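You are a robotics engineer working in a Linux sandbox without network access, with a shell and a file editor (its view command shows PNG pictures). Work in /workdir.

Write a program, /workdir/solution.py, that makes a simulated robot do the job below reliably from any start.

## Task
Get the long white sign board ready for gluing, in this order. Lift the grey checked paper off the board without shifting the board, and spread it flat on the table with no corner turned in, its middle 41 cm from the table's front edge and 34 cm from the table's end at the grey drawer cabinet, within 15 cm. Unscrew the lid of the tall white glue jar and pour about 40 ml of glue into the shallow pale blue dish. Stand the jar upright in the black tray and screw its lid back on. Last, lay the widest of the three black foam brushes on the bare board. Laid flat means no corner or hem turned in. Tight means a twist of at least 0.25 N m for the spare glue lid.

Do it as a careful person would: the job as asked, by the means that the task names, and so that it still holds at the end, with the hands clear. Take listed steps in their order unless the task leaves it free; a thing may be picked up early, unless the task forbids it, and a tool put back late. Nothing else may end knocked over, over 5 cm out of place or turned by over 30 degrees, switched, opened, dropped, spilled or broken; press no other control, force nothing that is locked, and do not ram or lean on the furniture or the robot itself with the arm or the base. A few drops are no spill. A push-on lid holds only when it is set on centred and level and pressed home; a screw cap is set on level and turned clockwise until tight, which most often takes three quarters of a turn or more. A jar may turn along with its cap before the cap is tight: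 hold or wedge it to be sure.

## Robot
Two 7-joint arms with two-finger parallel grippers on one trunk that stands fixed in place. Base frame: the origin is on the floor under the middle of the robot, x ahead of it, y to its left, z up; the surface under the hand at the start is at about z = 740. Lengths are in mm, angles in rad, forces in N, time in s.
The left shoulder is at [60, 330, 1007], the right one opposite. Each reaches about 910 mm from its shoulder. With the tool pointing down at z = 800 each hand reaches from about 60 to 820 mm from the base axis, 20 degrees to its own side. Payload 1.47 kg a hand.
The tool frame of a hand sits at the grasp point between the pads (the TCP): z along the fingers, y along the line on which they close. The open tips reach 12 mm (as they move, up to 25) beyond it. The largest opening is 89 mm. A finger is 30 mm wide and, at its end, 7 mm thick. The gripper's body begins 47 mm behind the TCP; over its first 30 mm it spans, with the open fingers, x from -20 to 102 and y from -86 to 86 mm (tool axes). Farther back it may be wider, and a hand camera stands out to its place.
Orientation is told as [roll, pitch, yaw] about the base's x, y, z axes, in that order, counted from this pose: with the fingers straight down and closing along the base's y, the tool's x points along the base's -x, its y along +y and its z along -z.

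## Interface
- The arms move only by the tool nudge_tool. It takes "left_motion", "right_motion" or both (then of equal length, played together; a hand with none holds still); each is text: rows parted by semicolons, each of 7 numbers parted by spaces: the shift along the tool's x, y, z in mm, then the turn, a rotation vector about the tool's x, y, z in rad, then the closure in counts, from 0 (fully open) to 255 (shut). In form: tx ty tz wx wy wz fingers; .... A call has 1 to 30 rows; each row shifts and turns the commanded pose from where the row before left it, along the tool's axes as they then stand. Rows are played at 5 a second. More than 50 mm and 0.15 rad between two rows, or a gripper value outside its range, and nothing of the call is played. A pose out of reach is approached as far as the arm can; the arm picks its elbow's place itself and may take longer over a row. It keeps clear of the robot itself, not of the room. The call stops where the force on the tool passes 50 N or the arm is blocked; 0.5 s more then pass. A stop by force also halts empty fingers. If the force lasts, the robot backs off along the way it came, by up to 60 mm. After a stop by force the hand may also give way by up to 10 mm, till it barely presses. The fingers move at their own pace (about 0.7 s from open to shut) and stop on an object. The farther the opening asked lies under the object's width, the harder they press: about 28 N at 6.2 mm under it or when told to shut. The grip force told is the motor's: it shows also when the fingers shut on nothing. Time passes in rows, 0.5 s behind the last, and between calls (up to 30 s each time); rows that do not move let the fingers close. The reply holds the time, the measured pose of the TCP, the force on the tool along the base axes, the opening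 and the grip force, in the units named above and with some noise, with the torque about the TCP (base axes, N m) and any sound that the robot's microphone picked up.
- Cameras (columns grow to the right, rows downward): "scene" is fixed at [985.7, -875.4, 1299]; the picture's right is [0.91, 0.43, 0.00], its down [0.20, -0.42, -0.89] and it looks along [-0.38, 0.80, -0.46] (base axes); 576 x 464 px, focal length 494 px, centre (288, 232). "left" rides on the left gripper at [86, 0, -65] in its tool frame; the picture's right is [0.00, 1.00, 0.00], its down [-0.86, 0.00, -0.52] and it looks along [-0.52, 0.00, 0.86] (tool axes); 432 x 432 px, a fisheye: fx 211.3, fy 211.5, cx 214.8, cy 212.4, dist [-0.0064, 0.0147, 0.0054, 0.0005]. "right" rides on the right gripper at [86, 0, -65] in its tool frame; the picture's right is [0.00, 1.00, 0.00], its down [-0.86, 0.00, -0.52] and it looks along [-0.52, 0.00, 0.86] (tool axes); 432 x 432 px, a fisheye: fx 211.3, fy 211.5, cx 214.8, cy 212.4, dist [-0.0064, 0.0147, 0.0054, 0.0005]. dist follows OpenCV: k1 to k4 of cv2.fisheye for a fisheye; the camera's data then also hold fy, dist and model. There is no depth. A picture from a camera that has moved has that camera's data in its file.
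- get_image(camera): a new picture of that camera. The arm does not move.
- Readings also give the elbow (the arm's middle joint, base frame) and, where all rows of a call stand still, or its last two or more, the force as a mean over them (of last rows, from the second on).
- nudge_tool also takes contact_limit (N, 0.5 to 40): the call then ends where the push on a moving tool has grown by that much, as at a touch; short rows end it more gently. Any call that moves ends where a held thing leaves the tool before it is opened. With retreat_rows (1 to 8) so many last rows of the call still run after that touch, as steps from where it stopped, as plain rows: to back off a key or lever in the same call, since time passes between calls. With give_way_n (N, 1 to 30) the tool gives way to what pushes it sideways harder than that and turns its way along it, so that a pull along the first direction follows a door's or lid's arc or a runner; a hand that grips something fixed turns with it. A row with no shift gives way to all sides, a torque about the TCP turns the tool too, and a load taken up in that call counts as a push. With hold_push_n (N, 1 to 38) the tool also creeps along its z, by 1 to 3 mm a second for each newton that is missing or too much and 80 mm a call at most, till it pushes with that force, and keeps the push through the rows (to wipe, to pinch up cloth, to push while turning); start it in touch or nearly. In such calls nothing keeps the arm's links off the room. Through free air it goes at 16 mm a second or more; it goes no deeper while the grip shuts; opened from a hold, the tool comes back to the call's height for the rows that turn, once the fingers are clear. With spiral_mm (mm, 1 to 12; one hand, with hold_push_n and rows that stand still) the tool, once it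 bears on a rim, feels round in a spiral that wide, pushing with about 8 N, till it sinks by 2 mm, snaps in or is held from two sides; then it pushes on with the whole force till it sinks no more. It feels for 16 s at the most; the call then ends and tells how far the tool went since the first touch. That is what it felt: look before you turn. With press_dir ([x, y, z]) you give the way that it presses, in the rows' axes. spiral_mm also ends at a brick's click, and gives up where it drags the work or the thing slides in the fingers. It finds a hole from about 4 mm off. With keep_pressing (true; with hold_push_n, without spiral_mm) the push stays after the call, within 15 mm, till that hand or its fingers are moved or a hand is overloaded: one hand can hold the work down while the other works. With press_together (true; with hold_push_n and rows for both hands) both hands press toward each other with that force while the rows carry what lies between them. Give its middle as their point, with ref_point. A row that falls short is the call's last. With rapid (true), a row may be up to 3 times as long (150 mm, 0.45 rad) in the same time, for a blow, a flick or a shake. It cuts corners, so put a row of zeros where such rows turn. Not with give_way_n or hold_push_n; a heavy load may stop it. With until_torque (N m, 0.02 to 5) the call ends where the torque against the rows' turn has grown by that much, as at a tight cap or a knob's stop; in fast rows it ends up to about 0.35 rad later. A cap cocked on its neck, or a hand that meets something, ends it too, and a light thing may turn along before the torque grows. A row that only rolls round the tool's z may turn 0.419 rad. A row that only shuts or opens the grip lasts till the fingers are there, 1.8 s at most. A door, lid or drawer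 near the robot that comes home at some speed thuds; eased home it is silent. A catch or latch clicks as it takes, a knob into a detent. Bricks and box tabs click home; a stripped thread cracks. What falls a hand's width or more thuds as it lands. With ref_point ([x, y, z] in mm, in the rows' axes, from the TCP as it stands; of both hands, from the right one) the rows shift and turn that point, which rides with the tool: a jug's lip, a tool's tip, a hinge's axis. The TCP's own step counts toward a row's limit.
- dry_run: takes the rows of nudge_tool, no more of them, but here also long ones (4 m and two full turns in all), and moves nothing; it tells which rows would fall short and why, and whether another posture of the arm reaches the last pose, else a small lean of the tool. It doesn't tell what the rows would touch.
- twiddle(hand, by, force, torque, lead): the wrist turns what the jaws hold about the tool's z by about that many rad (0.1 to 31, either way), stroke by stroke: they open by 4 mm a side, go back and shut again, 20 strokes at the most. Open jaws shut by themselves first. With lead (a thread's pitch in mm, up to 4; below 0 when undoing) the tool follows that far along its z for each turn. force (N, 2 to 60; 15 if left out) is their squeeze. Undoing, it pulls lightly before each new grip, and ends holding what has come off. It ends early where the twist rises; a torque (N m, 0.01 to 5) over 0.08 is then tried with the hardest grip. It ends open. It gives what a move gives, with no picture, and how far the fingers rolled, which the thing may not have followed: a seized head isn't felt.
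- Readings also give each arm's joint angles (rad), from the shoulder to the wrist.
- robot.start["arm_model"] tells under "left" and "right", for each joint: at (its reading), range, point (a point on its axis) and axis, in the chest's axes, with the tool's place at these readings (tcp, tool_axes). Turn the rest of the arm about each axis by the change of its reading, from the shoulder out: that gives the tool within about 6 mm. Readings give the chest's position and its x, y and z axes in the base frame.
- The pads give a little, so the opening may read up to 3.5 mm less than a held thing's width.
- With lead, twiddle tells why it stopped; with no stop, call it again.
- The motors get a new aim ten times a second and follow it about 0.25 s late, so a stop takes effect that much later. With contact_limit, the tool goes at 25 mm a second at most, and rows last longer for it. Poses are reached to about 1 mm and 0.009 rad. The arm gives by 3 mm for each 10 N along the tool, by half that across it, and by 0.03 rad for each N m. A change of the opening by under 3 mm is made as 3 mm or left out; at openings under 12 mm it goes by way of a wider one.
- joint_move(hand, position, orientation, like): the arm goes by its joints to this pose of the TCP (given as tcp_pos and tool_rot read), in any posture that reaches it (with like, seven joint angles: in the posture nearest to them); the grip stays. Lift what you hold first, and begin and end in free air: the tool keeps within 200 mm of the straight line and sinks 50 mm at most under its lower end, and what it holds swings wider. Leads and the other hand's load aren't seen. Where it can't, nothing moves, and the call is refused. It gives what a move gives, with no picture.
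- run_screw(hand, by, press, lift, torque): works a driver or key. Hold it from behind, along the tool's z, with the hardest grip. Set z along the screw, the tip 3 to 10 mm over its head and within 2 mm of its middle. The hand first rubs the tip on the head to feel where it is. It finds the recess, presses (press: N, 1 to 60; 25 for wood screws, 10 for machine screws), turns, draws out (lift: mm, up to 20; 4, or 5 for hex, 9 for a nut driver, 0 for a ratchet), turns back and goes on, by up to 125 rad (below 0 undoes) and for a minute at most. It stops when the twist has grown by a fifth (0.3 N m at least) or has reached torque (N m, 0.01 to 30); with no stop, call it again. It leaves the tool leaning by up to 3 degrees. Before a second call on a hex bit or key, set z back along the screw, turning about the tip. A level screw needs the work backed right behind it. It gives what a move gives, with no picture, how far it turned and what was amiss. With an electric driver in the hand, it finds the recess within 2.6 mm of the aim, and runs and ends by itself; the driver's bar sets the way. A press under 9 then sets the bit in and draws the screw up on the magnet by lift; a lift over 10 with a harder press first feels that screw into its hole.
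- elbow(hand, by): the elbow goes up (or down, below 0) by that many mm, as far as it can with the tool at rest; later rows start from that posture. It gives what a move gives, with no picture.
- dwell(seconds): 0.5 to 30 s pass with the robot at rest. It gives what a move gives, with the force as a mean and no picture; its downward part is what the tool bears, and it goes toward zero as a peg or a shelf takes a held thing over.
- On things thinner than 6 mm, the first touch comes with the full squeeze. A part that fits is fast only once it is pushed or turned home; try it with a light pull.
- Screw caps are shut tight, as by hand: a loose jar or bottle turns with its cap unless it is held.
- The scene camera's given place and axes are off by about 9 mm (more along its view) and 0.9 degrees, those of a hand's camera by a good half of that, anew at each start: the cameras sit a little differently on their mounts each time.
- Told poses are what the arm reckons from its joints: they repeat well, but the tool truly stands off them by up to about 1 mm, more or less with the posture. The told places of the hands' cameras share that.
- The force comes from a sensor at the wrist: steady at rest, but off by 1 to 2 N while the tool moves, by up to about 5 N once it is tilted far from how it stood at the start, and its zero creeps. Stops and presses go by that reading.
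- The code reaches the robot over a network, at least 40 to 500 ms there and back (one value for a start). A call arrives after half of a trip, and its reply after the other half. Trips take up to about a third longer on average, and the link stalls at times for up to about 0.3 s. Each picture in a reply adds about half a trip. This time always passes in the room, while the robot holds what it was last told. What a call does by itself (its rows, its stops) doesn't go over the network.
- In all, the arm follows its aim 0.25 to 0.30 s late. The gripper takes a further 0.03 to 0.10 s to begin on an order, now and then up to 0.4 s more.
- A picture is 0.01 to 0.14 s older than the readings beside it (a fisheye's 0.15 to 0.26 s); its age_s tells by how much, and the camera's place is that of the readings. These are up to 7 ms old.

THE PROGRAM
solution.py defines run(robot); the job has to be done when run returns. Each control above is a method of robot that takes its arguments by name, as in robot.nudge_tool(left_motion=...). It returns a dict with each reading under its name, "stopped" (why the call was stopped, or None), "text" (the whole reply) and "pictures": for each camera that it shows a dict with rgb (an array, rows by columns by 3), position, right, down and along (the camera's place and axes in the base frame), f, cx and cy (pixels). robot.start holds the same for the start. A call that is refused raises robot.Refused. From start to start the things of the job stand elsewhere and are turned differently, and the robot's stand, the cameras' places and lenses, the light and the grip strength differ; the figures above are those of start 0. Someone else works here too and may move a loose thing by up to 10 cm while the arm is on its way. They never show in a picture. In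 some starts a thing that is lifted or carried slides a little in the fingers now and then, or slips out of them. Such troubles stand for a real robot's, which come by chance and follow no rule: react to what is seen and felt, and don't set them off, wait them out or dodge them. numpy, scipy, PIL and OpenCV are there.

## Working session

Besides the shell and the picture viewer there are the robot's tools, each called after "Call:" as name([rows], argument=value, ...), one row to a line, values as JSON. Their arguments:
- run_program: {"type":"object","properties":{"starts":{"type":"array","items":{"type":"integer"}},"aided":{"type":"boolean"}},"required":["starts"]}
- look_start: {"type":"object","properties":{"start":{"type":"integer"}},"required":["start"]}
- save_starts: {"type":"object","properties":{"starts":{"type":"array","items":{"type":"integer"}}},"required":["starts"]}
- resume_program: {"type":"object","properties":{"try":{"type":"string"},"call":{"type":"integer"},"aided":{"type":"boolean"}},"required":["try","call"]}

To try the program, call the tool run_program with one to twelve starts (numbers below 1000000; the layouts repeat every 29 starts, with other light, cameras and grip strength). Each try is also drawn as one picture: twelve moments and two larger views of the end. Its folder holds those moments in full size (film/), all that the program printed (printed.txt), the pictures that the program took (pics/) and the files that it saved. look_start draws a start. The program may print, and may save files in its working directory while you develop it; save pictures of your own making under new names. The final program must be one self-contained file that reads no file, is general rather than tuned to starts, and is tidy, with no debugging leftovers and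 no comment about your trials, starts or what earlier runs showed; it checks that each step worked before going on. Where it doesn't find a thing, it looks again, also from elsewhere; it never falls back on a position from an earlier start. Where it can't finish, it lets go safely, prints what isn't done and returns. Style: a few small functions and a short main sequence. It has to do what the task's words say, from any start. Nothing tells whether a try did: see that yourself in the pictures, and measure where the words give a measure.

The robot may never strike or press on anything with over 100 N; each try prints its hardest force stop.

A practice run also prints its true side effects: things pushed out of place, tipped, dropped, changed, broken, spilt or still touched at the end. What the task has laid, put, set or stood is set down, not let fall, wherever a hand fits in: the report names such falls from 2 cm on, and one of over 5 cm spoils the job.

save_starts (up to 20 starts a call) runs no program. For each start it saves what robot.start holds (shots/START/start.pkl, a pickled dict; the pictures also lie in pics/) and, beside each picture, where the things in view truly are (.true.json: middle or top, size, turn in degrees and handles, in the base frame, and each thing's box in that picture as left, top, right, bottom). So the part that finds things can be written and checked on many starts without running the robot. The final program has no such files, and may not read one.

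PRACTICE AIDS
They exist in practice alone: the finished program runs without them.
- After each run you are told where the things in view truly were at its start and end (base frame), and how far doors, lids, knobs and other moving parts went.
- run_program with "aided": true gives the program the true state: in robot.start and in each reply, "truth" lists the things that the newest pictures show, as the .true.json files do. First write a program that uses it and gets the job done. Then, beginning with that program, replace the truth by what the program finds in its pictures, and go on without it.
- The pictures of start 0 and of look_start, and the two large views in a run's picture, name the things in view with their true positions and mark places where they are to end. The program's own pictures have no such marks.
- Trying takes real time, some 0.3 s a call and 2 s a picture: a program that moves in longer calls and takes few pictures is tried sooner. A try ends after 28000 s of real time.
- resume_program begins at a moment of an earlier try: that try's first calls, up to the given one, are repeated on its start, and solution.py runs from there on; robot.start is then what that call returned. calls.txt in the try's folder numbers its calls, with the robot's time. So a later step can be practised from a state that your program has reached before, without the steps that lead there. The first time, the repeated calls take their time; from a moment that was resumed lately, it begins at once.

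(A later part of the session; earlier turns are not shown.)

```bash
cd /workdir; ls; ls dev dev/parts; wc -l dev/parts/*.py; ls runs | tail -30
```

```text
__pycache__
dev
pics
runs
shots
solution.py
start0
v
dev:
build.sh
dbg1.py
dbg2.py
dbg3.py
dishv.py
e1.py
e10.py
e2.py
e3.py
e4.py
e5.py
e6.py
e7.py
e8.py
e9.py
ed.py
fake.py
geo.py
jarcurve.py
k.py
k2.py
k3.py
k4.py
lay.py
lib0.py
light.py
mkplans.py
mont.py
o.py
parts
parts_v1
parts_v2
parts_v3
summ.py
sv.py
t1.py
t2.py
t3.py
t4.py
t5.py
vis.py

dev/parts:
a_core.py
b_truth.py
b_vision.py
c_steps.py
model0.py
plans.py
x1.py
x2.py
x3.py
x_pour.py
z_aid.py
  340 dev/parts/a_core.py
   40 dev/parts/b_truth.py
  294 dev/parts/b_vision.py
  673 dev/parts/c_steps.py
    2 dev/parts/model0.py
    1 dev/parts/plans.py
   26 dev/parts/x1.py
   22 dev/parts/x2.py
   40 dev/parts/x3.py
   13 dev/parts/x_pour.py
   39 dev/parts/z_aid.py
 1490 total
016_start16
016_start3
017_start0
018_start0
018_start21
019_start0
020_start0
021_start0
022_start101
022_start102
022_start103
023_start40
023_start45
023_start49
023_start60
024_start0
025_start60
026_start2
027_start118
027_start147
027_start2
027_start31
027_start60
027_start89
028_start118
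028_start147
028_start2
028_start31
028_start60
028_start89
```

```bash
cd /workdir; cat dev/parts/a_core.py
```

```text
"""Gets the sign board ready for gluing: paper off, glue poured, jar shut in the tray, brush on the board.

Lengths are in mm, angles in rad. A pose is a pair (position of the TCP, matrix of the tool's axes).
"""
import itertools
from dataclasses import dataclass

import cv2
import numpy as np
from scipy import ndimage
from scipy.optimize import least_squares, minimize
from scipy.spatial.transform import Rotation

UP, STILL = np.array([0.0, 0.0, 1.0]), np.zeros(3)
STRAIGHT_DOWN = np.diag([-1.0, 1.0, -1.0])
CAMERA_MOUNT = np.array([86.0, 0.0, -65.0])
OPEN, SHUT = 89.0, 0.0

TABLE = 740.0
TRAVEL = TABLE + 230
PAPER_SIZE, PAPER_GOAL = (280.0, 150.0), np.array([410.0, -340.0, 0.0])
BOARD_SIZE, BOARD_TOP = (480.0, 150.0), TABLE + 5
TRAY_SIZE, TRAY_FLOOR, TRAY_TOP = (153.0, 99.0), TABLE + 4, TABLE + 16
DISH_RADIUS, DISH_TOP = 52.5, TABLE + 33
JAR_RADIUS, JAR_HEIGHT, MOUTH_RADIUS = 28.0, 96.0, 20.3
LID_RADIUS, LID_HEIGHT, LID_ON_JAR = 25.2, 14.0, 99.0
GLUE_ML = 40.0


class Trouble(Exception):
    """A step did not go as planned."""


class Dropped(Trouble):
    """A thing has left the fingers."""

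    def __init__(self, name, point):
        super().__init__("the %s slipped out of the fingers" % name)
        self.name, self.point = name, point


# ---------------------------------------------------------------- geometry

def turn(vector):
    return Rotation.from_rotvec(vector).as_matrix()


def heading(azimuth):
    return np.array([np.cos(azimuth), np.sin(azimuth), 0.0])


def azimuth_of(vector):
    return float(np.arctan2(vector[1], vector[0]))


def at_height(point, z):
    return np.array([point[0], point[1], z], float)


def apart(a, b):
    return float(np.hypot(a[0] - b[0], a[1] - b[1]))


def pointing(azimuth, lean=0.0):
    """Tool axes with the camera toward azimuth and the fingers leaning that way from straight down."""
    return turn(UP * (azimuth + np.pi)) @ turn([0.0, lean, 0.0]) @ STRAIGHT_DOWN


def raised(pose, z):
    return at_height(pose[0], z), pose[1]


def above(pose, height):
    return pose[0] + height * UP, pose[1]


@dataclass
class Spot:
    """Where a thing is: a point of it, and the azimuth of its long axis."""
    point: np.ndarray
    azimuth: float = 0.0


# ---------------------------------------------------------------- planning

class Kinematics:
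    """One arm's geometry, for many postures at once."""

    def __init__(self, start, side):
        model, chest = start["arm_model"][side], np.array(start["chest position"])
        self.zero = np.array(model["at"])
        self.low, self.high = np.array(model["range"]).T
        self.low[3] = max(self.low[3], 0.35)
        self.points = np.array(model["point"]) + chest
        self.axes = np.array(model["axis"])
        self.axes /= np.linalg.norm(self.axes, axis=1, keepdims=True)
        self.tcp, self.tool = np.array(model["tcp"]) + chest, np.array(model["tool_axes"]).T
        self.shoulder, self.refused = self.points[1], []

    def forward(self, q):
        rot, shift, points, axes = np.tile(np.eye(3), (len(q), 1, 1)), 0.0, [], []
        for point, axis, angle in zip(self.points, self.axes, (q - self.zero).T):
            points.append(rot @ point + shift)
            axes.append(rot @ axis)
            rot = rot @ turn(angle[:, None] * axis)
            shift = points[-1] - rot @ point
        return rot @ self.tcp + shift, rot @ self.tool, np.stack(points, 1), np.stack(axes, 1)

    def margins(self, q):
        return np.minimum(q - self.low, self.high - q)

    def solve(self, q, p, rot, rounds):
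        """Moves the postures q by least steps to the poses; also gives the joints' places and who arrived."""
        for _ in range(rounds):
            tcp, tool, points, axes = self.forward(q)
            error = np.hstack([(p - tcp) / 300, Rotation.from_matrix(rot @ tool.transpose(0, 2, 1)).as_rotvec()])
            jac = np.concatenate([np.cross(axes, tcp[:, None] - points) / 300, axes], 2)
            eased = jac * (self.margins(q) / 0.15).clip(0.1, 1)[..., None]
            step = (eased @ np.linalg.solve(jac.transpose(0, 2, 1) @ eased + 1e-3 * np.eye(6), error[..., None]))[..., 0]
            q = np.clip(q + step / np.maximum(1, np.abs(step).max(1, keepdims=True) / 0.5), self.low, self.high)
        return q, points, np.linalg.norm(error, axis=1) < 0.01

    def seeds(self, p, level):
        """Postures to start the search from, for a level or a downward tool at p."""
        swing = azimuth_of(p - self.shoulder) * -np.sign(self.shoulder[1])
        if level:
            return [[swing + a, 0.8, b, 2.1, 1.5, 1.3, -2.6] for a, b in ((-1.4, 0.9), (-0.9, 0.4), (-0.5, 0), (0.2, -0.5))]
        return [[swing, 0.3, 0, 1.6, 0, 1.2, roll] for roll in (-2, 0, 2)]

    def wrist(self, pose):
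        return pose[0] - 323 * pose[1][:, 2] - self.shoulder

    def excess(self, pose):
        """By how much a pose lies too far out for the arm."""
        wrist = self.wrist(pose)
        return np.hypot(*wrist[:2]) - np.sqrt(680 ** 2 - wrist[2] ** 2)

    def overhead(self, pose):
        """The pose lifted into the free air over the table, and drawn in as far as the arm's reach demands."""
        pose = raised(pose, max(pose[0][2], TRAVEL))
        return pose[0] - max(self.excess(pose), 0) * heading(azimuth_of(self.wrist(pose))), pose[1]


def hand_balls(width):
    """The hand as balls (x, y, z, radius) in the tool's frame; the first six are the fingers."""
    links = ((5, 10, 15), (8, -18, 17), (20, -52, 22))
    fingers = [[0, way * (width / 2 + out), z, radius] for way in (-1, 1) for out, z, radius in links]
    return np.array(fingers + [[0, 0, -80, 45], [-20, 0, -100, 38], [0, 0, -140, 45], [0, 0, -195, 45],
                               [0, 0, -250, 48], [88, 0, -70, 30]], float)


def clearance(p, rot, joints, width, things):
    """Least gap between hand or forearm and the things, which are upright cylinders (x, y, radius, top)."""
    balls = hand_balls(width)
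    forearm = [joints[:, 5] + (joints[:, 3] - joints[:, 5]) * k for k in (0, 0.2, 0.4)]
    centres = np.concatenate([p[:, None] + balls[:, :3] @ rot.transpose(0, 2, 1), np.stack(forearm, 1)], 1)
    across = np.linalg.norm(centres[:, :, None, :2] - things[:, :2], axis=3) - things[:, 2]
    over = centres[:, :, None, 2] - things[:, 3]
    gaps = np.hypot(across.clip(0), over.clip(0)).min(2) - np.append(balls[:, 3], [55] * 3)
    return np.minimum(gaps.min(1), joints[:, 5, 2] - TABLE - 70)


def rehearse(arm, paths, things, width, posture=None):
    """Follows each path (a list of poses) as the arm would, from posture or else from the best one overhead.

    Gives for each path how much room it leaves (1 is ample, 0 none) and the posture to start from.
    """
    if posture is None:
        paths = [[arm.overhead(path[0])] + path for path in paths]
    starts = [arm.seeds(path[0][0], path[0][1][2, 2] > -0.3) if posture is None else [posture] for path in paths]
    owner = np.array([i for i, seeds in enumerate(starts) for _ in seeds])
    p, rot = (np.array([[pose[k] for pose in path] for path in paths])[owner] for k in (0, 1))
    columns = [[arm.shoulder[0], side * arm.shoulder[1], 65, arm.shoulder[2] + 40] for side in (1, -1)]
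    things = np.array(columns + list(things))

    def advance(q, p, rot, rounds):
        q, joints, arrived = arm.solve(q, p, rot, rounds)
        limits = 0.1 + arm.margins(q).min(1) / 0.33
        elbow = np.minimum((joints[:, 3, 2] - arm.shoulder[2]) / 50, (np.hypot(joints[:, 3, 0] + 40, joints[:, 3, 1]) - 165) / 25)
        room = np.minimum.reduce([limits, elbow, clearance(p, rot, joints, width, things) / 15])
        return q, np.where(arrived, room, -9.0).clip(max=1)

    first, room = advance(np.array([seed for seeds in starts for seed in seeds], float), p[:, 0], rot[:, 0], 30)
    q = first
    for refused in arm.refused:
        room[np.abs(first - refused).max(1) < 0.15] = -9.0
    for k in range(1, p.shape[1]):
        swing = Rotation.from_matrix(rot[:, k] @ rot[:, k - 1].transpose(0, 2, 1)).as_rotvec()
        shift = p[:, k] - p[:, k - 1]
        steps = int(max(np.abs(shift).max() / 60, np.abs(swing).max() / 0.3)) + 1
        for part in np.arange(1, steps + 1) / steps:
            q, here = advance(q, p[:, k - 1] + shift * part, turn(swing * part) @ rot[:, k - 1], 4)
            room = np.minimum(room, here)
    merit = room - 0.05 * np.abs(first[:, 2])
    best = [np.flatnonzero(owner == i)[merit[owner == i].argmax()] for i in range(len(paths))]
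    return room[best], first[best]


def rank(options, things, width, from_here=False):
    """Sorts the options (hand, cost, path) that have room, cheap and roomy ones first, as (hand, path, posture)."""
    rated = []
    for hand in dict.fromkeys(option[0] for option in options):
        own = [option for option in options if option[0] is hand]
        paths = [[hand.pose] * from_here + path for _, _, path in own]
        rooms, postures = rehearse(hand.arm, paths, things, width, hand.joints if from_here else None)
        rated += [(cost - room - 2 * min(room, 0.4), hand, path, q) for (_, cost, path), room, q in zip(own, rooms, postures) if room > 0]
    if not rated:
        raise Trouble("no arm has a clear way there")
    return [entry[1:] for entry in sorted(rated, key=lambda entry: entry[0])]


# ---------------------------------------------------------------- one hand

LOAD_BALLS = {"jar": [[-45, 0, 18, 30], [-15, 0, 13, 30], [15, 0, 8, 30]], "lid": [[0, 0, 17, 26]]}


class Hand:
    """Moves one hand by poses in the base frame and keeps its latest readings."""

    def __init__(self, robot, side):
        self.robot, self.side = robot, side
        self.sign = 1 if side == "left" else -1
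        self.arm = Kinematics(robot.start, side)
        self.opening, self.holds, self.held_width = OPEN, None, 0.0
        self.camera_error = np.zeros(3)
        self.read(robot.start)

    def read(self, reply):
        """Takes over a reply's readings, notices a lost load, and gives any other reason for a stop."""
        side, stopped = self.side, reply.get("stopped") or ""
        self.p = np.array(reply[side + "_tcp_pos"])
        self.rot = Rotation.from_euler("xyz", reply[side + "_tool_rot"]).as_matrix() @ STRAIGHT_DOWN
        self.joints = np.array(reply[side + "_joint angles"])
        self.force = np.array(reply.get(side + "_mean force", reply[side + "_ft_force"]))
        self.moment = np.array(reply[side + "_moment"])
        self.width = reply[side + "_width"]
        if self.holds and self.width < self.held_width / 2:
            name, self.holds = self.holds, None
            raise Dropped(name, self.p)
        if "left the tool" in stopped:
            return self.fingers(*[self.opening] * 4)
        return stopped

    @property
    def pose(self):
        return self.p, self.rot

    @property
    def azimuth(self):
        """Where a level hand points."""
        return azimuth_of(self.rot[:, 2])

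    def balls(self, count=None):
        """The hand, or its first count balls, and its load, as (centre, radius) in the base frame."""
        own = [*hand_balls(self.width)[:count], *LOAD_BALLS.get(self.holds, [])]
        return [(self.p + self.rot @ ball[:3], ball[3] + 4) for ball in own]

    def play(self, rows, **options):
        """Plays rows (shift, turn, opening) and gives the reason if they were stopped."""
        for first in range(0, len(rows), 30):
            text = "; ".join("%.3f %.3f %.3f %.5f %.5f %.5f " % (*shift, *swing) + "%.0f" % np.interp(
                opening, [0, 9.9, 18.9, 36.8, 54.1, 72, 88.8], [255, 230, 200, 150, 100, 50, 0])
                for shift, swing, opening in rows[first:first + 30])
            self.opening = rows[first:first + 30][-1][2]
            stopped = self.read(self.robot.nudge_tool(**{self.side + "_motion": text}, **options))
            if stopped:
                return stopped
        return ""

    def rows_to(self, poses, step, swing):
        p, rot, rows = self.p, self.rot, []
        for goal, goal_rot in poses:
            spin = Rotation.from_matrix(rot.T @ goal_rot).as_rotvec()
            count = int(max(np.linalg.norm(goal - p) / step, np.linalg.norm(spin) / swing)) + 1
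            rows += [((rot @ turn(spin * k / count)).T @ (goal - p) / count, spin / count, self.opening) for k in range(count)]
            p, rot = goal, goal_rot
        return rows

    def move(self, *poses, step=30.0, swing=0.12, within=2.5):
        """Goes straight from pose to pose and makes sure of the last one."""
        for _ in range(3):
            stopped = self.play(self.rows_to(poses, step, swing))
            if stopped:
                raise Trouble(stopped)
            poses = poses[-1:]
            miss = np.linalg.norm(poses[0][0] - self.p)
            if miss < within and Rotation.from_matrix(self.rot.T @ poses[0][1]).magnitude() < 0.02:
                return
        if miss > within + 5:
            raise Trouble("the %s hand fell short" % self.side)

    def touch(self, pose, force=3.0):
        """Goes slowly toward pose and tells whether something stopped it."""
        return bool(self.play(self.rows_to([pose], 5.0, 0.05), contact_limit=force))

    def rise(self):
        """Goes up into the free air over the table."""
        if self.p[2] < TRAVEL - 25:
            self.move(raised(self.pose, max(self.p[2], TABLE + 135)), self.arm.overhead(self.pose), step=25, within=20)

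    def travel(self, pose, posture):
        """Goes through the free air to pose, by the joints."""
        self.rise()
        p, rot = self.arm.overhead(pose)
        orientation = Rotation.from_matrix(rot @ STRAIGHT_DOWN).as_euler("xyz")
        try:
            stopped = self.read(self.robot.joint_move(hand=self.side, position=p.tolist(), orientation=orientation.tolist(),
                                                      like=posture.tolist()))
        except self.robot.Refused:
            self.arm.refused.append(posture)
            raise
        if stopped:
            raise Trouble(stopped)
        if np.linalg.norm(pose[0] - self.p) > 2.5:
            self.move(pose)

    def fingers(self, *openings, **options):
        """Takes the fingers through these openings, one a row, with the tool at rest."""
        return self.play([(STILL, STILL, opening) for opening in openings], **options)

    def grip(self, width, name):
        """Shuts the fingers gently on a thing of that width."""
        self.fingers(width + 8, width + 4, width, width - 4, SHUT, SHUT)
        self.expect(width, name)

    def expect(self, width, name):
        if abs(self.width - width) > 4:
            raise Trouble("the %s is not between the fingers" % name)

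    def carry(self, name):
        """From now on every reading is checked for the thing in the fingers."""
        self.holds, self.held_width = name, self.width

    def release(self, *openings):
        self.holds = None
        self.fingers(*openings)

    def feel(self):
        self.fingers(*[self.opening] * 3)
        return self.force
```

```bash
cd /workdir; cat dev/parts/b_vision.py
```

```text
# ---------------------------------------------------------------- pictures

GRIPPER_ROW = 362


def project(picture, points):
    """The pixels (column, row) at which a hand camera's picture shows points."""
    rays = points - picture["position"]
    x, y, z = (rays @ np.array(picture[axis]) for axis in ("right", "down", "along"))
    off = np.hypot(x, y).clip(1e-9)
    angle = np.arctan2(off, z)
    scale = angle * (1 + sum(k * angle ** (2 * n + 2) for n, k in enumerate(picture["dist"]))) / off
    return picture["cx"] + picture["f"] * scale * x, picture["cy"] + picture["fy"] * scale * y


def balance(rgb):
    """A picture's colours with the cast taken out and the table's white as 1."""
    part = rgb[30:240, 50:-50].reshape(-1, 3).astype(np.float32)
    grey = part.mean(1)
    sound = part[(grey > 0.6 * np.percentile(grey, 92)) & (part.max(1) < 250)]
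    cast = np.median(sound / sound.mean(1, keepdims=True), axis=0) if len(sound) > 200 else np.ones(3)
    brightest = 254 / cast.max()
    return np.float32(np.minimum(rgb / cast, brightest) / min(np.percentile(grey, 88), brightest))


def colours(picture, points):
    """The colours at a sheet of points; NaN where the picture does not show them."""
    u, v = project(picture, points)
    seen = cv2.remap(picture["rgb"], np.float32(u), np.float32(v), cv2.INTER_LINEAR)
    hidden = (v < 1) | (v > GRIPPER_ROW) | (np.abs(u - picture["cx"]) > 210) | (np.hypot(u - picture["cx"], v - picture["cy"]) > 232)
    rays = points - picture["position"]
    distances = np.linalg.norm(rays, axis=-1)
    for centre, radius in picture["in_front"]:
        offset = centre - picture["position"]
        along = rays @ offset / distances
        hidden |= (along > 0) & (along < distances) & (offset @ offset - along ** 2 < radius ** 2)
    seen[hidden] = np.nan
    return seen


def brightness(rgb):
    return rgb.mean(-1)


def warmth(rgb):
    return (rgb[..., 0] - rgb[..., 2]) / (rgb[..., 0] + rgb[..., 2] + 0.2)


def teal(rgb):
    return (rgb[..., 1] + rgb[..., 2] - 2 * rgb[..., 0]) / (rgb[..., 1] + rgb[..., 2] + 2 * rgb[..., 0] + 0.4)


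def ramp(values, none, full):
    return np.clip((values - none) / (full - none), 0, 1)


class Plan:
    """The pictures put together as a map of the level z, each place taken from the steepest view of it."""

    def __init__(self, pictures, near, z, cell):
        low, high = ([130, -800], [1250, 1050]) if near is None else (near[0][:2] - near[1], near[0][:2] + near[1])
        self.low, self.cell = np.array(low, float), cell
        self.x, self.y = np.meshgrid(np.arange(low[0], high[0], cell), np.arange(low[1], high[1], cell), indexing="ij")
        points = np.stack([self.x, self.y, np.full_like(self.x, z)], -1)
        self.rgb, nearest = np.ones(points.shape, np.float32), np.full(self.x.shape, np.inf)
        for picture in pictures:
            seen = colours(picture, points)
            distance = np.linalg.norm(points - picture["position"], axis=-1)
            better = np.isfinite(seen[..., 0]) & (distance < nearest) & (distance < 2.4 * (picture["position"][2] - z))
            self.rgb[better], nearest[better] = seen[better], distance[better]
        self.known = np.isfinite(nearest)
        self.light = self.rgb.mean(2)

    def blur(self, image, mm):
        return cv2.GaussianBlur(image.astype(np.float32), (0, 0), mm / self.cell)

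    def best(self, pattern, azimuths, least):
        """Where a pattern fits best, if its score reaches least.

        The pattern lists (weight, map, points): each adds the map's mean over the points, given along and across.
        """
        known = self.known.astype(np.float32)
        size = int(max(np.linalg.norm(points, axis=1).max() for _, _, points in pattern) / self.cell) + 1
        found = []
        for azimuth in azimuths:
            score = 0
            for weight, image, points in pattern:
                kernel = np.zeros((2 * size + 1,) * 2, np.float32)
                np.add.at(kernel, tuple(np.round(points @ turn(-azimuth * UP)[:2, :2] / self.cell + size).astype(int).T), 1 / len(points))
                total, share = (cv2.filter2D(np.float32(a), -1, kernel, borderType=cv2.BORDER_CONSTANT) for a in (image * known, known))
                score = score + weight * total / share.clip(0.6 if weight > 0 else 0.2)
            cell = np.unravel_index(score.argmax(), score.shape)
            found.append((score[cell], self.x[cell], self.y[cell], 100 * azimuth))

        def misfit(guess):
            total = 0
            for weight, image, points in pattern:
                cells = ((points @ turn(-guess[2] / 100 * UP)[:2, :2] + guess[:2] - self.low) / self.cell).T
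                values, share = (ndimage.map_coordinates(a, cells, order=1).mean() for a in (image * known, known))
                total -= weight * values / max(share, 0.6 if weight > 0 else 0.2)
            return total

        guess = np.array(max(found)[1:])
        fit = minimize(misfit, guess, method="Nelder-Mead", options={"initial_simplex": guess + 4 * np.eye(4, 3), "xatol": 0.2})
        self.score = -fit.fun  # AID
        SCORES.append(self.score)  # AID
        return Spot(at_height(fit.x, TABLE), fit.x[2] / 100) if -fit.fun >= least else None


SCORES = []  # AID


def patch(along, across, step=2.0):
    """The points of a rectangle, from its bounds along and across."""
    axes = [np.linspace(low, high, int((high - low) / step) + 1) for low, high in (along, across)]
    return np.stack(np.meshgrid(*axes), -1).reshape(-1, 2)


def frame(size, inner, outer, step=2.0):
    """The points that lie between inner and outer outside the edge of a rectangle."""
    half = np.array(size) / 2
    points = patch((-half[0] - outer, half[0] + outer), (-half[1] - outer, half[1] + outer), step)
    return points[(np.abs(points) - half).max(1) >= inner]


def ring(inner, outer, step=2.0):
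    points = patch((-outer, outer), (-outer, outer), step)
    radii = np.linalg.norm(points, axis=1)
    return points[(radii >= inner) & (radii <= outer)]


def fit_circle(picture, centre, radius, measure, reach):
    """Fits a level circle of about that radius to an edge near it, across which measure(colour) falls outward.

    Gives its centre, its radius and the share of it that shows as an edge.
    """
    normals = np.array([heading(azimuth) for azimuth in np.linspace(0, 2 * np.pi, 90, endpoint=False)])
    circle = np.array([centre[0], centre[1], radius])
    for span in (reach, reach / 2, 2.0):
        offsets = circle[2] + np.arange(-span - 1.5, span + 1.51, 0.25)
        middle = at_height(circle, centre[2])
        profiles = ndimage.gaussian_filter1d(measure(colours(picture, middle + normals[:, None] * offsets[:, None])), 1.0, 0, mode="wrap")
        falls = np.nan_to_num(-ndimage.gaussian_filter1d(profiles, 3.0, 1, order=1, mode="nearest"))[:, 6:-6]
        edges = (middle + normals * offsets[6:-6][falls.argmax(1), None])[:, :2]
        weights = np.sqrt(falls.max(1).clip(0, 0.004) / 0.004)

        def misses(guess):
            return np.linalg.norm(edges - guess[:2], axis=1) - guess[2]

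        circle = least_squares(lambda guess: np.append(weights * misses(guess), guess[2] - radius), circle, loss="cauchy", f_scale=span / 5).x
    return at_height(circle, centre[2]), circle[2], np.mean((np.abs(misses(circle)) < 1.0) & (weights > 0.6))


# ---------------------------------------------------------------- finding things

def around(spot, radius):
    return spot and (spot.point, radius)


def find_paper(pictures, near=None):
    plan = Plan(pictures, around(near, 300), BOARD_TOP, 3.0)
    mean = plan.blur(plan.light, 9)
    grain = np.sqrt(plan.blur((plan.light - plan.blur(plan.light, 5)) ** 2, 9)) / mean.clip(0.1)
    checked = ramp(grain, 0.025, 0.055) * ramp(mean, 0.22, 0.35) * ramp(plan.blur(np.abs(warmth(plan.rgb)), 9), 0.2, 0.12)
    dim = ramp(mean / cv2.dilate(mean, np.ones((75, 75))), 0.93, 0.75) * checked
    inside = patch((-PAPER_SIZE[0] / 2, PAPER_SIZE[0] / 2), (-PAPER_SIZE[1] / 2, PAPER_SIZE[1] / 2), 4)
    return plan.best([(1, dim, inside), (-0.5, dim, frame(PAPER_SIZE, 2, 24, 4))], np.arange(0, np.pi, 0.13), 0.5)


def find_tray(pictures, near=None):
    plan = Plan(pictures, around(near, 230), TRAY_TOP - 4, 2.5)
    dark = ramp(plan.light, 0.55, 0.3)
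    inside = patch((-TRAY_SIZE[0] / 2, TRAY_SIZE[0] / 2), (-TRAY_SIZE[1] / 2, TRAY_SIZE[1] / 2), 3)
    black = dark * ramp(np.abs(warmth(plan.rgb)), 0.15, 0.08)
    return plan.best([(1, black, inside), (-0.6, dark, frame(TRAY_SIZE, 2, 16, 3))], np.arange(0, np.pi, 0.13), 0.6)


def find_dish(pictures, near=None):
    plan = Plan(pictures, around(near, 200), DISH_TOP, 2.5)
    rgb = plan.blur(plan.rgb, 2)
    blue = ramp(teal(rgb), 0.015, 0.045) * ramp(np.abs(rgb[..., 2] - rgb[..., 1]) / (plan.light + 0.1), 0.08, 0.04)
    return plan.best([(1, blue, ring(DISH_RADIUS - 12, DISH_RADIUS)), (-1, blue, ring(DISH_RADIUS + 2, DISH_RADIUS + 16))], [0.0], 0.5)


def find_brush(pictures, near=None):
    """The brush with a head of the widest kind: its neck, and the azimuth from handle to head."""
    plan = Plan(pictures, around(near, 230), TABLE + 10, 2.5 if near else 4.0)
    dark = ramp(plan.light, 0.6, 0.4) * ramp(warmth(plan.rgb), 0.12, 0.07)
    wood = ramp(warmth(plan.rgb), 0.04, 0.12) * ramp(plan.light, 0.3, 0.45)
    flanks = [patch(*bounds, 2.5) for way in (-1, 1) for bounds in (((-90, -8), sorted((11 * way, 19 * way))), ((6, 56), sorted((27 * way, 36 * way))))]
    rims = np.vstack([patch((4, 60), sorted((17 * way, 23 * way)), 2.5) for way in (-1, 1)])
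    pattern = [(0.5, wood, patch((-96, 0), (-3, 3))), (-0.5, wood, np.vstack(flanks[::2])), (0.25, dark, patch((0, 62), (-14, 14), 2.5)),
               (0.25, dark, rims), (-0.1, dark, np.vstack(flanks[1::2] + [patch((-14, -3), (-24, 24))]))]
    return plan.best(pattern, np.arange(0, 2 * np.pi, 0.1), 0.6)


def ring_mean(plan, image, inner, outer, along=None):
    """For each place of the plan, a map's mean over a ring round it, or the mean of its outward part along an axis."""
    axis = np.arange(-16, 17) * plan.cell
    offsets = np.stack(np.meshgrid(axis, axis, indexing="ij"), -1)
    radii = np.linalg.norm(offsets, axis=-1).clip(1e-6)
    where = (radii >= inner) & (radii < outer)
    kernel = where / where.sum() * (1 if along is None else offsets[..., along] / radii)
    return cv2.filter2D(np.float32(image), -1, np.float32(kernel))


def round_edge(plan, radius):
    """How surely it gets lighter outward across a circle round each place of the plan; and the plan's steepness."""
    slope = np.stack(np.gradient(plan.blur(plan.light, 1.2), plan.cell), -1) * ndimage.binary_erosion(plan.known, iterations=3)[..., None]
    steep = np.linalg.norm(slope, axis=-1)
    return sum(ring_mean(plan, slope[..., k] / (steep + 0.006), radius - 1.8, radius + 1.8, k) for k in (0, 1)), steep


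def lid_likeness(plan):
    edge, steep = round_edge(plan, LID_RADIUS)
    flaws = ramp(steep, 0.004, 0.02) + ramp(plan.blur(plan.light, 1.2), 0.8, 0.6) + ramp(np.abs(plan.blur(teal(plan.rgb), 3)), 0.015, 0.04)
    in_dish = ring_mean(plan, ramp(teal(plan.rgb), 0.02, 0.045), LID_RADIUS + 3, LID_RADIUS + 9)
    return -edge - ring_mean(plan, flaws, 0, LID_RADIUS - 6) - 0.5 * in_dish


def mouth_likeness(plan):
    return round_edge(plan, MOUTH_RADIUS - 1)[0] - ring_mean(plan, ramp(plan.light, 0.12, 0.05), 0, MOUTH_RADIUS)


def find_round(pictures, near, height, likeness, least, radius, measure):
    """A round face at that height over what it stands on; in a single picture its edge is fitted finely."""
    foot = near.point[2] if near else TABLE
    plans = [Plan([picture], around(near, 170), foot + height, 2.2) for picture in pictures]
    shown = np.array([ring_mean(plan, plan.known, 0, radius + 4) > 0.97 for plan in plans])
    score = (np.array([likeness(plan) for plan in plans]) * shown).sum(0) / np.sqrt(shown.sum(0).clip(1))
    cell = np.unravel_index(score.argmax(), score.shape)
    SCORES.append(score[cell])  # AID
    if score[cell] < least:
        return None
    centre = np.array([plans[0].x[cell], plans[0].y[cell], foot + height])
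    if len(pictures) == 1:
        centre = fit_circle(pictures[0], centre, radius, measure, 4.0)[0]
    return Spot(at_height(centre, foot))


def find_shut_jar(pictures, near=None):
    return find_round(pictures, near, LID_ON_JAR, lid_likeness, 0.25, LID_RADIUS, brightness)


def find_loose_lid(pictures, near=None):
    return find_round(pictures, near, LID_HEIGHT, lid_likeness, 0.25, LID_RADIUS, brightness)


def find_open_jar(pictures, near=None):
    """The jar's mouth, by the bright rim round its dark inside."""
    return find_round(pictures, near, JAR_HEIGHT, mouth_likeness, 0.45, MOUTH_RADIUS, lambda rgb: -brightness(rgb))


def find_board(pictures, near=None):
    """The bare board, by the thin shadow round it."""
    plan = Plan(pictures, around(near, 450), BOARD_TOP - 2, 3.0)
    groove = cv2.morphologyEx(plan.blur(plan.light, 1.5), cv2.MORPH_BLACKHAT, np.ones((7, 7)))
    line = plan.blur(cv2.dilate(np.float32(ramp(groove, 0.015, 0.06)), np.ones((3, 3))), 2)
    pattern = [(1, line, frame(BOARD_SIZE, -2, 2, 3)), (-1, np.maximum(line, ramp(plan.light, 0.7, 0.5)), frame(BOARD_SIZE, -75, -12, 7))]
    return plan.best(pattern, np.arange(0, np.pi, 0.04), 0.6)


def find_corner(pictures, near=None):
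    """The table's front corner at its left end, where the drawer cabinet stands."""
    plan = Plan(pictures, None, TABLE, 6.0)
    white = ramp(plan.light, 0.5, 0.7)
    strips = [np.vstack([patch(band, (-400, -40), 6), patch((40, 280), [-bound for bound in band[::-1]], 6)]) for band in ((3, 40), (-40, -3))]
    return plan.best([(1, white, strips[0]), (-1, white, strips[1])], [0.0], 0.6)


def glue_in_dish(picture, dish):
    """How many ml the puddle in the dish holds, by its width; this reads finely only till the floor is covered."""
    rim, radius, share = fit_circle(picture, at_height(dish, DISH_TOP), DISH_RADIUS, teal, 8.0)
    if share < 0.3:
        raise Trouble("the dish is not where it was")
    level = DISH_TOP - 24
    plan = Plan([picture], (rim, 60), level, 0.5)
    part = (DISH_TOP - level) / (picture["position"][2] - level)
    through = [(1 - part) * along + part * picture["position"][k] - rim[k] for k, along in enumerate((plan.x, plan.y))]
    inside = np.maximum(np.hypot(*through), np.hypot(plan.x - rim[0], plan.y - rim[1])) < radius - 3
    cream = (plan.blur(warmth(plan.rgb), 0.7) > 0.015) & inside & (plan.light > 0.45)
    labels, count = ndimage.label(ndimage.binary_opening(cream, iterations=2))
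    if not count:
        return 0.0
    puddle = np.argwhere(labels == 1 + np.bincount(labels.ravel())[1:].argmax()).astype(np.int32)
    width = np.sqrt(cv2.contourArea(cv2.convexHull(puddle)) / np.pi) * plan.cell * DISH_RADIUS / radius
    SCORES.append((round(float(width), 1), round(float(radius), 1), round(float(share), 2)))  # AID
    return float(np.interp(width, [0, 12, 24, 33, 39.3, 41.2, 43.8], [0, 2.3, 9, 17, 25, 33, 57]))


FINDERS = dict(corner=find_corner, paper=find_paper, board=find_board, tray=find_tray, dish=find_dish,
               jar=find_shut_jar, lid=find_loose_lid, brush=find_brush)
```

```bash
cd /workdir; sed -n 1,345p dev/parts/c_steps.py
```

```text
# ---------------------------------------------------------------- the bench

def log(bench, tag, *values):  # AID
    print("%6.1f #%d %s" % (bench.robot.now, bench.robot.n, tag), *[np.round(v, 2) if isinstance(v, (float, np.ndarray)) else v for v in values])  # AID


def view_pose(point, distance, azimuth, lean):
    """The pose from which the hand's camera has point at that distance, well clear of the fingers."""
    rot = pointing(azimuth, lean)
    return point - rot @ (CAMERA_MOUNT + distance * np.array([-0.3, 0.0, 0.95])), rot


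class Bench:
    """The two hands and what is known of the table."""

    def __init__(self, robot):
        self.robot = robot
        self.hands = [Hand(robot, "left"), Hand(robot, "right")]
        self.holder = self.turner = None
        self.spots, self.overview = {}, []
        self.jar_open = self.brush_laid = False
        self.setbacks, self.tilted = 0, 0.0

    def other(self, hand):
        return self.hands[hand is self.hands[0]]

    def free_hands(self):
        return [hand for hand in self.hands if hand.holds != "jar"]

    def find(self, name, pictures, near=None):
        return (find_open_jar if name == "jar" and self.jar_open else FINDERS[name])(pictures, near)

    def things(self, jar=True):
        """What stands in the arms' way, as cylinders."""
        own = [("dish", DISH_RADIUS, DISH_TOP)] + jar * [("jar", JAR_RADIUS, TRAY_FLOOR + LID_ON_JAR)]
        return [[*self.spots[name].point[:2], radius, top] for name, radius, top in own if name in self.spots]

    def go(self, options, things=(), width=OPEN, alone=True):
        """Takes the hand of the best option to the first pose of its path, with the other hand out of the way."""
        for hand, path, posture in rank(options, things, width)[:5]:
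            if alone and self.other(hand) in self.free_hands():
                self.park(self.other(hand))
            try:
                hand.travel(path[0], posture)
                return hand, path
            except self.robot.Refused:
                continue
        raise Trouble("no arm finds a way there")

    def park(self, hand):
        end = self.spots["corner"].point[1] - 90 if hand.holds else np.inf
        spot = np.array([300.0, min(hand.sign * 600, end), TRAVEL + 80])
        if np.linalg.norm(hand.p - spot) > 10:
            self.go([(hand, abs(way - 0.6), [(spot, pointing(hand.sign * way))]) for way in (0.6, 0.0, 1.2, -0.6)], alone=False)

    def look(self, hand):
        picture = dict(self.robot.get_image(camera=hand.side)["pictures"][hand.side])
        picture["rgb"] = balance(picture["rgb"])
        picture["position"] = np.array(picture["position"]) - hand.rot @ hand.camera_error
        picture["in_front"] = hand.balls(6) + self.other(hand).balls()
        return picture

    def survey(self, *names):
        """Looks for things over the whole table, and from other places again for those that do not show."""
        left, right = self.hands
        views = ((right, 430, -330, 0.1), (left, 430, 650, 0.1), (right, 740, -230, 0.55),
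                 (right, 430, -480, 0.1), (left, 740, 250, 0.55), (left, 430, 130, 0.1))
        for shift in (0, 90, -90):
            self.overview = []
            for hand, x, y, lean in views:
                if hand in self.free_hands():
                    rot = pointing(shift / 300, lean)
                    self.go([(hand, 0, [(np.array([x, y + shift, TABLE + 420]) - rot @ CAMERA_MOUNT, rot)])], alone=False)
                    self.overview.append(self.look(hand))
            found = {name: self.find(name, self.overview) for name in names}
            log(self, "survey", np.array(SCORES[-len(names):]), *[self.robot.miss(name, spot) for name, spot in found.items()])  # AID
            self.spots.update({name: spot for name, spot in found.items() if spot})
            names = [name for name in names if not found[name]]
            if not names:
                return
        raise Trouble("the %s is not to be seen" % names[0])

    def locate(self, name, distance=280.0):
        """Looks at a thing from close by, and if it does not show, from farther off and from other sides."""
        for farther, swing in ((0, 0.0), (110, 0.6), (110, -0.6)):
            point, options = self.spots[name].point, []
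            for hand, lean in itertools.product(self.free_hands(), (0.1, 0.25, 0.5, 0.7, 0.9)):
                azimuth = azimuth_of(point - hand.arm.shoulder) + swing
                cost = abs(lean - 0.25) + apart(point, hand.arm.shoulder) / 1000
                options.append((hand, cost, [view_pose(point, distance + farther, azimuth, lean)]))
            if self.glance(self.go(options, self.things())[0], name):
                return self.spots[name]
        self.survey(name)
        return self.spots[name]

    def glance(self, hand, name):
        """Looks for a thing from where the hand is."""
        spot = self.find(name, [self.look(hand)], self.spots[name])
        log(self, "glance", hand.side, self.robot.miss(name, spot), SCORES[-1])  # AID
        if spot:
            self.spots[name] = spot
        return spot

    def confirm(self, hand, name, within=15.0):
        """Makes sure that a thing is still where it was last seen."""
        point, seen = self.spots[name].point, self.glance(hand, name)
        if not seen or apart(seen.point, point) > within:
            raise Trouble("the %s is not where it was" % name)
        return seen

    def free_places(self, near, gap):
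        """Points of the bare table round near, nearest first, that have a gap to everything on it."""
        plan = Plan(self.overview, (near, 280), TABLE, 4.0)
        rgb = plan.blur(plan.rgb, 3)
        bare = plan.known & (brightness(rgb) > 0.6) & (np.ptp(rgb, axis=2) < 0.08)
        gaps = ndimage.distance_transform_edt(bare) * plan.cell
        taken = [(self.spots[name].point, radius) for name, radius in (("dish", DISH_RADIUS), ("tray", 70), ("paper", 130))]
        for radius, azimuth in itertools.product((50, 90, 130, 180), np.arange(12) * np.pi / 6):
            point = at_height(near, TABLE) + radius * heading(azimuth)
            cell = tuple(np.int32((point[:2] - plan.low) / plan.cell))
            if min(gaps[cell], *[apart(point, centre) - size for centre, size in taken]) > gap:
                yield point


# ---------------------------------------------------------------- paper

PINCH, PINCH_INSET = 40.0, 22.0


def pinch_pose(middle, azimuth, reach, lean, surface):
    """The fingertips on a sheet, near the edge that lies reach back from its middle."""
    rot = pointing(azimuth, lean)
    return at_height(middle, surface) - (reach - PINCH_INSET) * heading(azimuth) - rot @ [-15 * (lean > 0), 0, 24], rot


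def pinch(hand, take, effort):
    """Gathers a fold between the fingers while their tips bear on the sheet; wider and harder with more effort."""
    hand.opening = PINCH + 6 * effort
    hand.move(above(take, 12))
    hand.touch(above(take, -12))
    hand.fingers(*[hand.opening] * 3, *np.linspace(hand.opening, SHUT, 8), SHUT, SHUT, SHUT,
                 hold_push_n=6 + 2 * effort, press_dir=(hand.rot.T @ -UP).tolist())


def spread(hand, lay):
    """Sets the pinched sheet down, lets it spring open and presses the fold flat."""
    hand.touch(above(lay, -12), 2)
    hand.release(14, 22, 30, 30)
    hand.move(above(lay, 45), step=10)
    hand.fingers(SHUT, SHUT)
    hand.touch(above(lay, -12), 6)
    hand.move(above(lay, 60), step=10)


def move_paper(bench):
    """Pinches the paper up by one edge and spreads it at its place, unless it lies there."""
    paper, goal = bench.locate("paper", 330), bench.spots["corner"].point + PAPER_GOAL
    if apart(paper.point, goal) < 90:
        return True
    options, carry = [], TABLE + 135
    for hand, quarter, lean, azimuth in itertools.product(bench.hands, range(4), np.arange(0, 0.85, 0.1), (-0.3, 0.0, 0.3)):
        reach = PAPER_SIZE[quarter % 2] / 2
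        take = pinch_pose(paper.point, paper.azimuth + quarter * np.pi / 2, reach, lean, BOARD_TOP)
        lay = pinch_pose(goal, azimuth, reach, lean, TABLE)
        options.append((hand, lean + 0.3 * (quarter % 2 == 0) + abs(azimuth), [raised(take, carry), take, raised(take, carry), raised(lay, carry), lay]))
    hand, (_, take, lift, over, lay) = bench.go(options, bench.things(), PINCH)
    bench.confirm(hand, "paper", 30)
    pinch(hand, take, min(bench.setbacks, 2))
    hand.move(lift, step=10)
    log(bench, "paper lifted", hand.side, hand.width, take[1][:, 2])  # AID
    if hand.width < 0.7:
        raise Trouble("the paper did not come along")
    hand.carry("paper")
    hand.move(over, above(lay, 14), step=18, swing=0.07)
    bench.spots["paper"] = Spot(goal)
    spread(hand, lay)


# ---------------------------------------------------------------- taking the jar

HOLD_LEAN, HOLD_HEIGHT, HOLD_SHORT = np.pi / 2 - 0.175, 59.0, 10.0
CARRY = DISH_TOP + 20 + HOLD_HEIGHT
LID_GRIP, LID_OPENING, STROKE, PITCH = LID_ON_JAR + 9, 65.0, 0.8, 3.0


def hold_pose(foot, azimuth):
    """A level hand round the body of a standing jar."""
    return foot + HOLD_HEIGHT * UP - HOLD_SHORT * heading(azimuth), pointing(azimuth, HOLD_LEAN)


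def pour_pose(hand, dish, azimuth, tilt):
    """The held jar tilted with its lip over the middle of the dish."""
    along = heading(azimuth)
    lip = (JAR_HEIGHT - HOLD_HEIGHT) * np.sin(tilt) + 22 * np.cos(tilt) + 5
    p = at_height(dish, CARRY) - hand.sign * lip * np.cross(UP, along) - HOLD_SHORT * along
    return p, turn(-hand.sign * tilt * along) @ pointing(azimuth, HOLD_LEAN)


def lid_path(holder, foot, azimuth):
    """Over the lid, then round it at both ends of a stroke, with the camera away from the hand that holds the jar."""
    p, middle = foot + LID_GRIP * UP, azimuth + 0.15 * holder.sign
    return [(at_height(p, TRAVEL), pointing(middle))] + [(p, pointing(middle + way * STROKE / 2)) for way in (-1, 1)]


def hold_azimuths(hand):
    return -hand.sign * np.arange(0.7, 2.4, 0.2)


def lid_rooms(bench, holder, foot):
    paths = [lid_path(holder, foot, azimuth) for azimuth in hold_azimuths(holder)]
    return rehearse(bench.other(holder).arm, paths, bench.things(jar=False), LID_OPENING)[0]


def plan_hold(bench, holder, foot):
    """The best way for this hand to hold a jar that stands there, with pouring and the tray in mind: room, azimuth, posture."""
    dish, tray, azimuths = bench.spots["dish"].point, at_height(bench.spots["tray"].point, TRAY_FLOOR), hold_azimuths(holder)
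    pairs, paths = list(itertools.product(azimuths, azimuths)), []
    for first, last in pairs:
        take, stand = hold_pose(foot, first), hold_pose(tray, last)
        pours = [pour_pose(holder, dish, (first + last) / 2, tilt) for tilt in (0, 1.7, 0)]
        paths.append([take, raised(take, CARRY), *pours, raised(stand, CARRY), stand])
    rooms, postures = rehearse(holder.arm, paths, bench.things(jar=False), 2 * JAR_RADIUS)
    only_passing = bench.jar_open and foot[2] < TRAY_FLOOR
    lids = np.ones(len(azimuths)) if only_passing else lid_rooms(bench, holder, foot)
    rooms = np.minimum(rooms, np.minimum.outer(lids, lid_rooms(bench, holder, tray)).ravel())
    best = np.argmax(rooms - [0.02 * (abs(first - last) + abs(abs(first) - 1.5)) for first, last in pairs])
    return rooms[best], pairs[best][0], postures[best]


def sight(bench, hand, name):
    """Finds the jar or its lid from above with the hand turned two ways, which also shows how its camera is off."""
    over = at_height(bench.spots[name].point, TRAVEL)
    azimuth = azimuth_of(over - hand.arm.shoulder)
    options = [(hand, 0.1 * abs(swing), [(over, pointing(azimuth + swing + way)) for way in (-0.55, 0.55)]) for swing in (0, -0.8, 0.8)]
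    path = bench.go(options)[1]
    first, first_rot = bench.confirm(hand, name, 25), hand.rot
    hand.move(path[1])
    second = bench.confirm(hand, name)
    error = np.linalg.solve((hand.rot - first_rot)[:2, :2], (second.point - first.point)[:2])
    hand.camera_error[:2] += error
    second.point[:2] -= hand.rot[:2, :2] @ error
    log(bench, "calibrated", hand.camera_error, bench.robot.miss(name, second))  # AID
    return second.point


def grip_lid(hand, pose):
    """Comes down round the lid and grips it. Gives the force that was read with nothing held."""
    hand.opening = LID_OPENING
    hand.move(above(pose, 32), within=0.6)
    if hand.touch(pose):
        raise Trouble("the fingers do not get round the lid")
    idle = hand.feel()
    hand.grip(2 * LID_RADIUS, "lid")
    return idle


def shift_jar(bench, place):
    """Carries the shut jar by its lid to a place where a hand gets at its body."""
    hand = min(bench.hands, key=lambda hand: apart(hand.arm.shoulder, bench.spots["jar"].point))
    take = sight(bench, hand, "jar") + LID_GRIP * UP, hand.rot
    lay = place + LID_GRIP * UP, hand.rot
    grip_lid(hand, take)
    hand.carry("jar")
    hand.move(above(take, 40), above(lay, 40), above(lay, 15), step=10)
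    hand.touch(above(lay, -8), 2)
    hand.release(56, LID_OPENING, OPEN)
    bench.spots["jar"] = Spot(place)


def choose_hold(bench):
    """Chooses the hand that is to hold the jar, after shifting the shut jar if it stands badly for both."""
    jar, plans = bench.spots["jar"].point, []
    hands, others = ([bench.holder], []) if bench.tilted or bench.jar_open else (bench.hands, bench.free_places(jar, JAR_RADIUS + 20))
    for place in (jar, *itertools.islice(others, 24)):
        plans += [(*plan_hold(bench, hand, place), hand, place) for hand in hands]
        room, azimuth, posture, holder, place = max(plans, key=lambda plan: plan[0] + 0.1 * (plan[4] is jar))
        if room > 0.33:
            break
    if room < 0:
        raise Trouble("no hand gets at the jar")
    log(bench, "hold plan", holder.side, room, azimuth, posture, place - jar)  # AID
    if place is not jar:
        shift_jar(bench, place)
    return holder, azimuth, posture


def hold_jar(bench):
    """One hand takes hold of the jar's body where it stands, unless it has it; the other is to turn the lid."""
    if bench.holder and bench.holder.holds:
        return
    if bench.setbacks:
        bench.locate("jar", 330)
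    holder, azimuth, posture = choose_hold(bench)
    turner = bench.other(holder)
    take = hold_pose(sight(bench, turner, "jar"), azimuth)
    bench.park(turner)
    holder.opening = OPEN
    holder.travel(above(take, LID_ON_JAR + 40 - HOLD_HEIGHT), posture)
    if holder.touch(take):
        raise Trouble("the fingers do not get round the jar")
    holder.move(take, within=0.7)
    holder.grip(2 * JAR_RADIUS - 1, "jar")
    holder.carry("jar")
    bench.holder, bench.turner = holder, turner
    log(bench, "jar held", holder.width, holder.joints)  # AID


# ---------------------------------------------------------------- the lid

def roll_rows(angle, opening, sink=0.0, swing=0.28):
    """Rows that turn a hand about its fingers' axis, clockwise from above for a positive angle."""
    count = int(abs(angle) / swing) + 1
    return [(UP * sink / count, UP * angle / count, opening)] * count


def regrip_rows(angle, sink=0.0):
    return [(STILL, STILL, LID_OPENING)] + roll_rows(angle, LID_OPENING, sink) + [(STILL, STILL, 54.0), (STILL, STILL, SHUT)]


def lid_resists(turner, idle, rows=()):
    """Plays rows, then pulls the gripped lid up by 3 mm and tells whether the jar holds it back."""
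    stopped = turner.play([*rows, (-3 * UP, STILL, SHUT)] + [(STILL, STILL, SHUT)] * 3)
    if stopped:
        raise Trouble(stopped)
    turner.expect(2 * LID_RADIUS, "lid")
    return (idle - turner.force)[2] > 1.5


def over_jar(bench, end):
    """The turning hand looks at the held jar from above. Gives its pose round the lid, at that end of a stroke."""
    holder, turner = bench.holder, bench.turner
    bench.go([(turner, 0, lid_path(holder, bench.spots["jar"].point, holder.azimuth))])
    return lid_path(holder, bench.confirm(turner, "jar", 8).point, holder.azimuth)[end]


def unscrew(bench):
    """Turns the lid back stroke by stroke till it comes away."""
    if bench.jar_open:
        return True
    hold_jar(bench)
    turner, rows = bench.turner, []
    idle = grip_lid(turner, over_jar(bench, 1))
    for _ in range(20):
```

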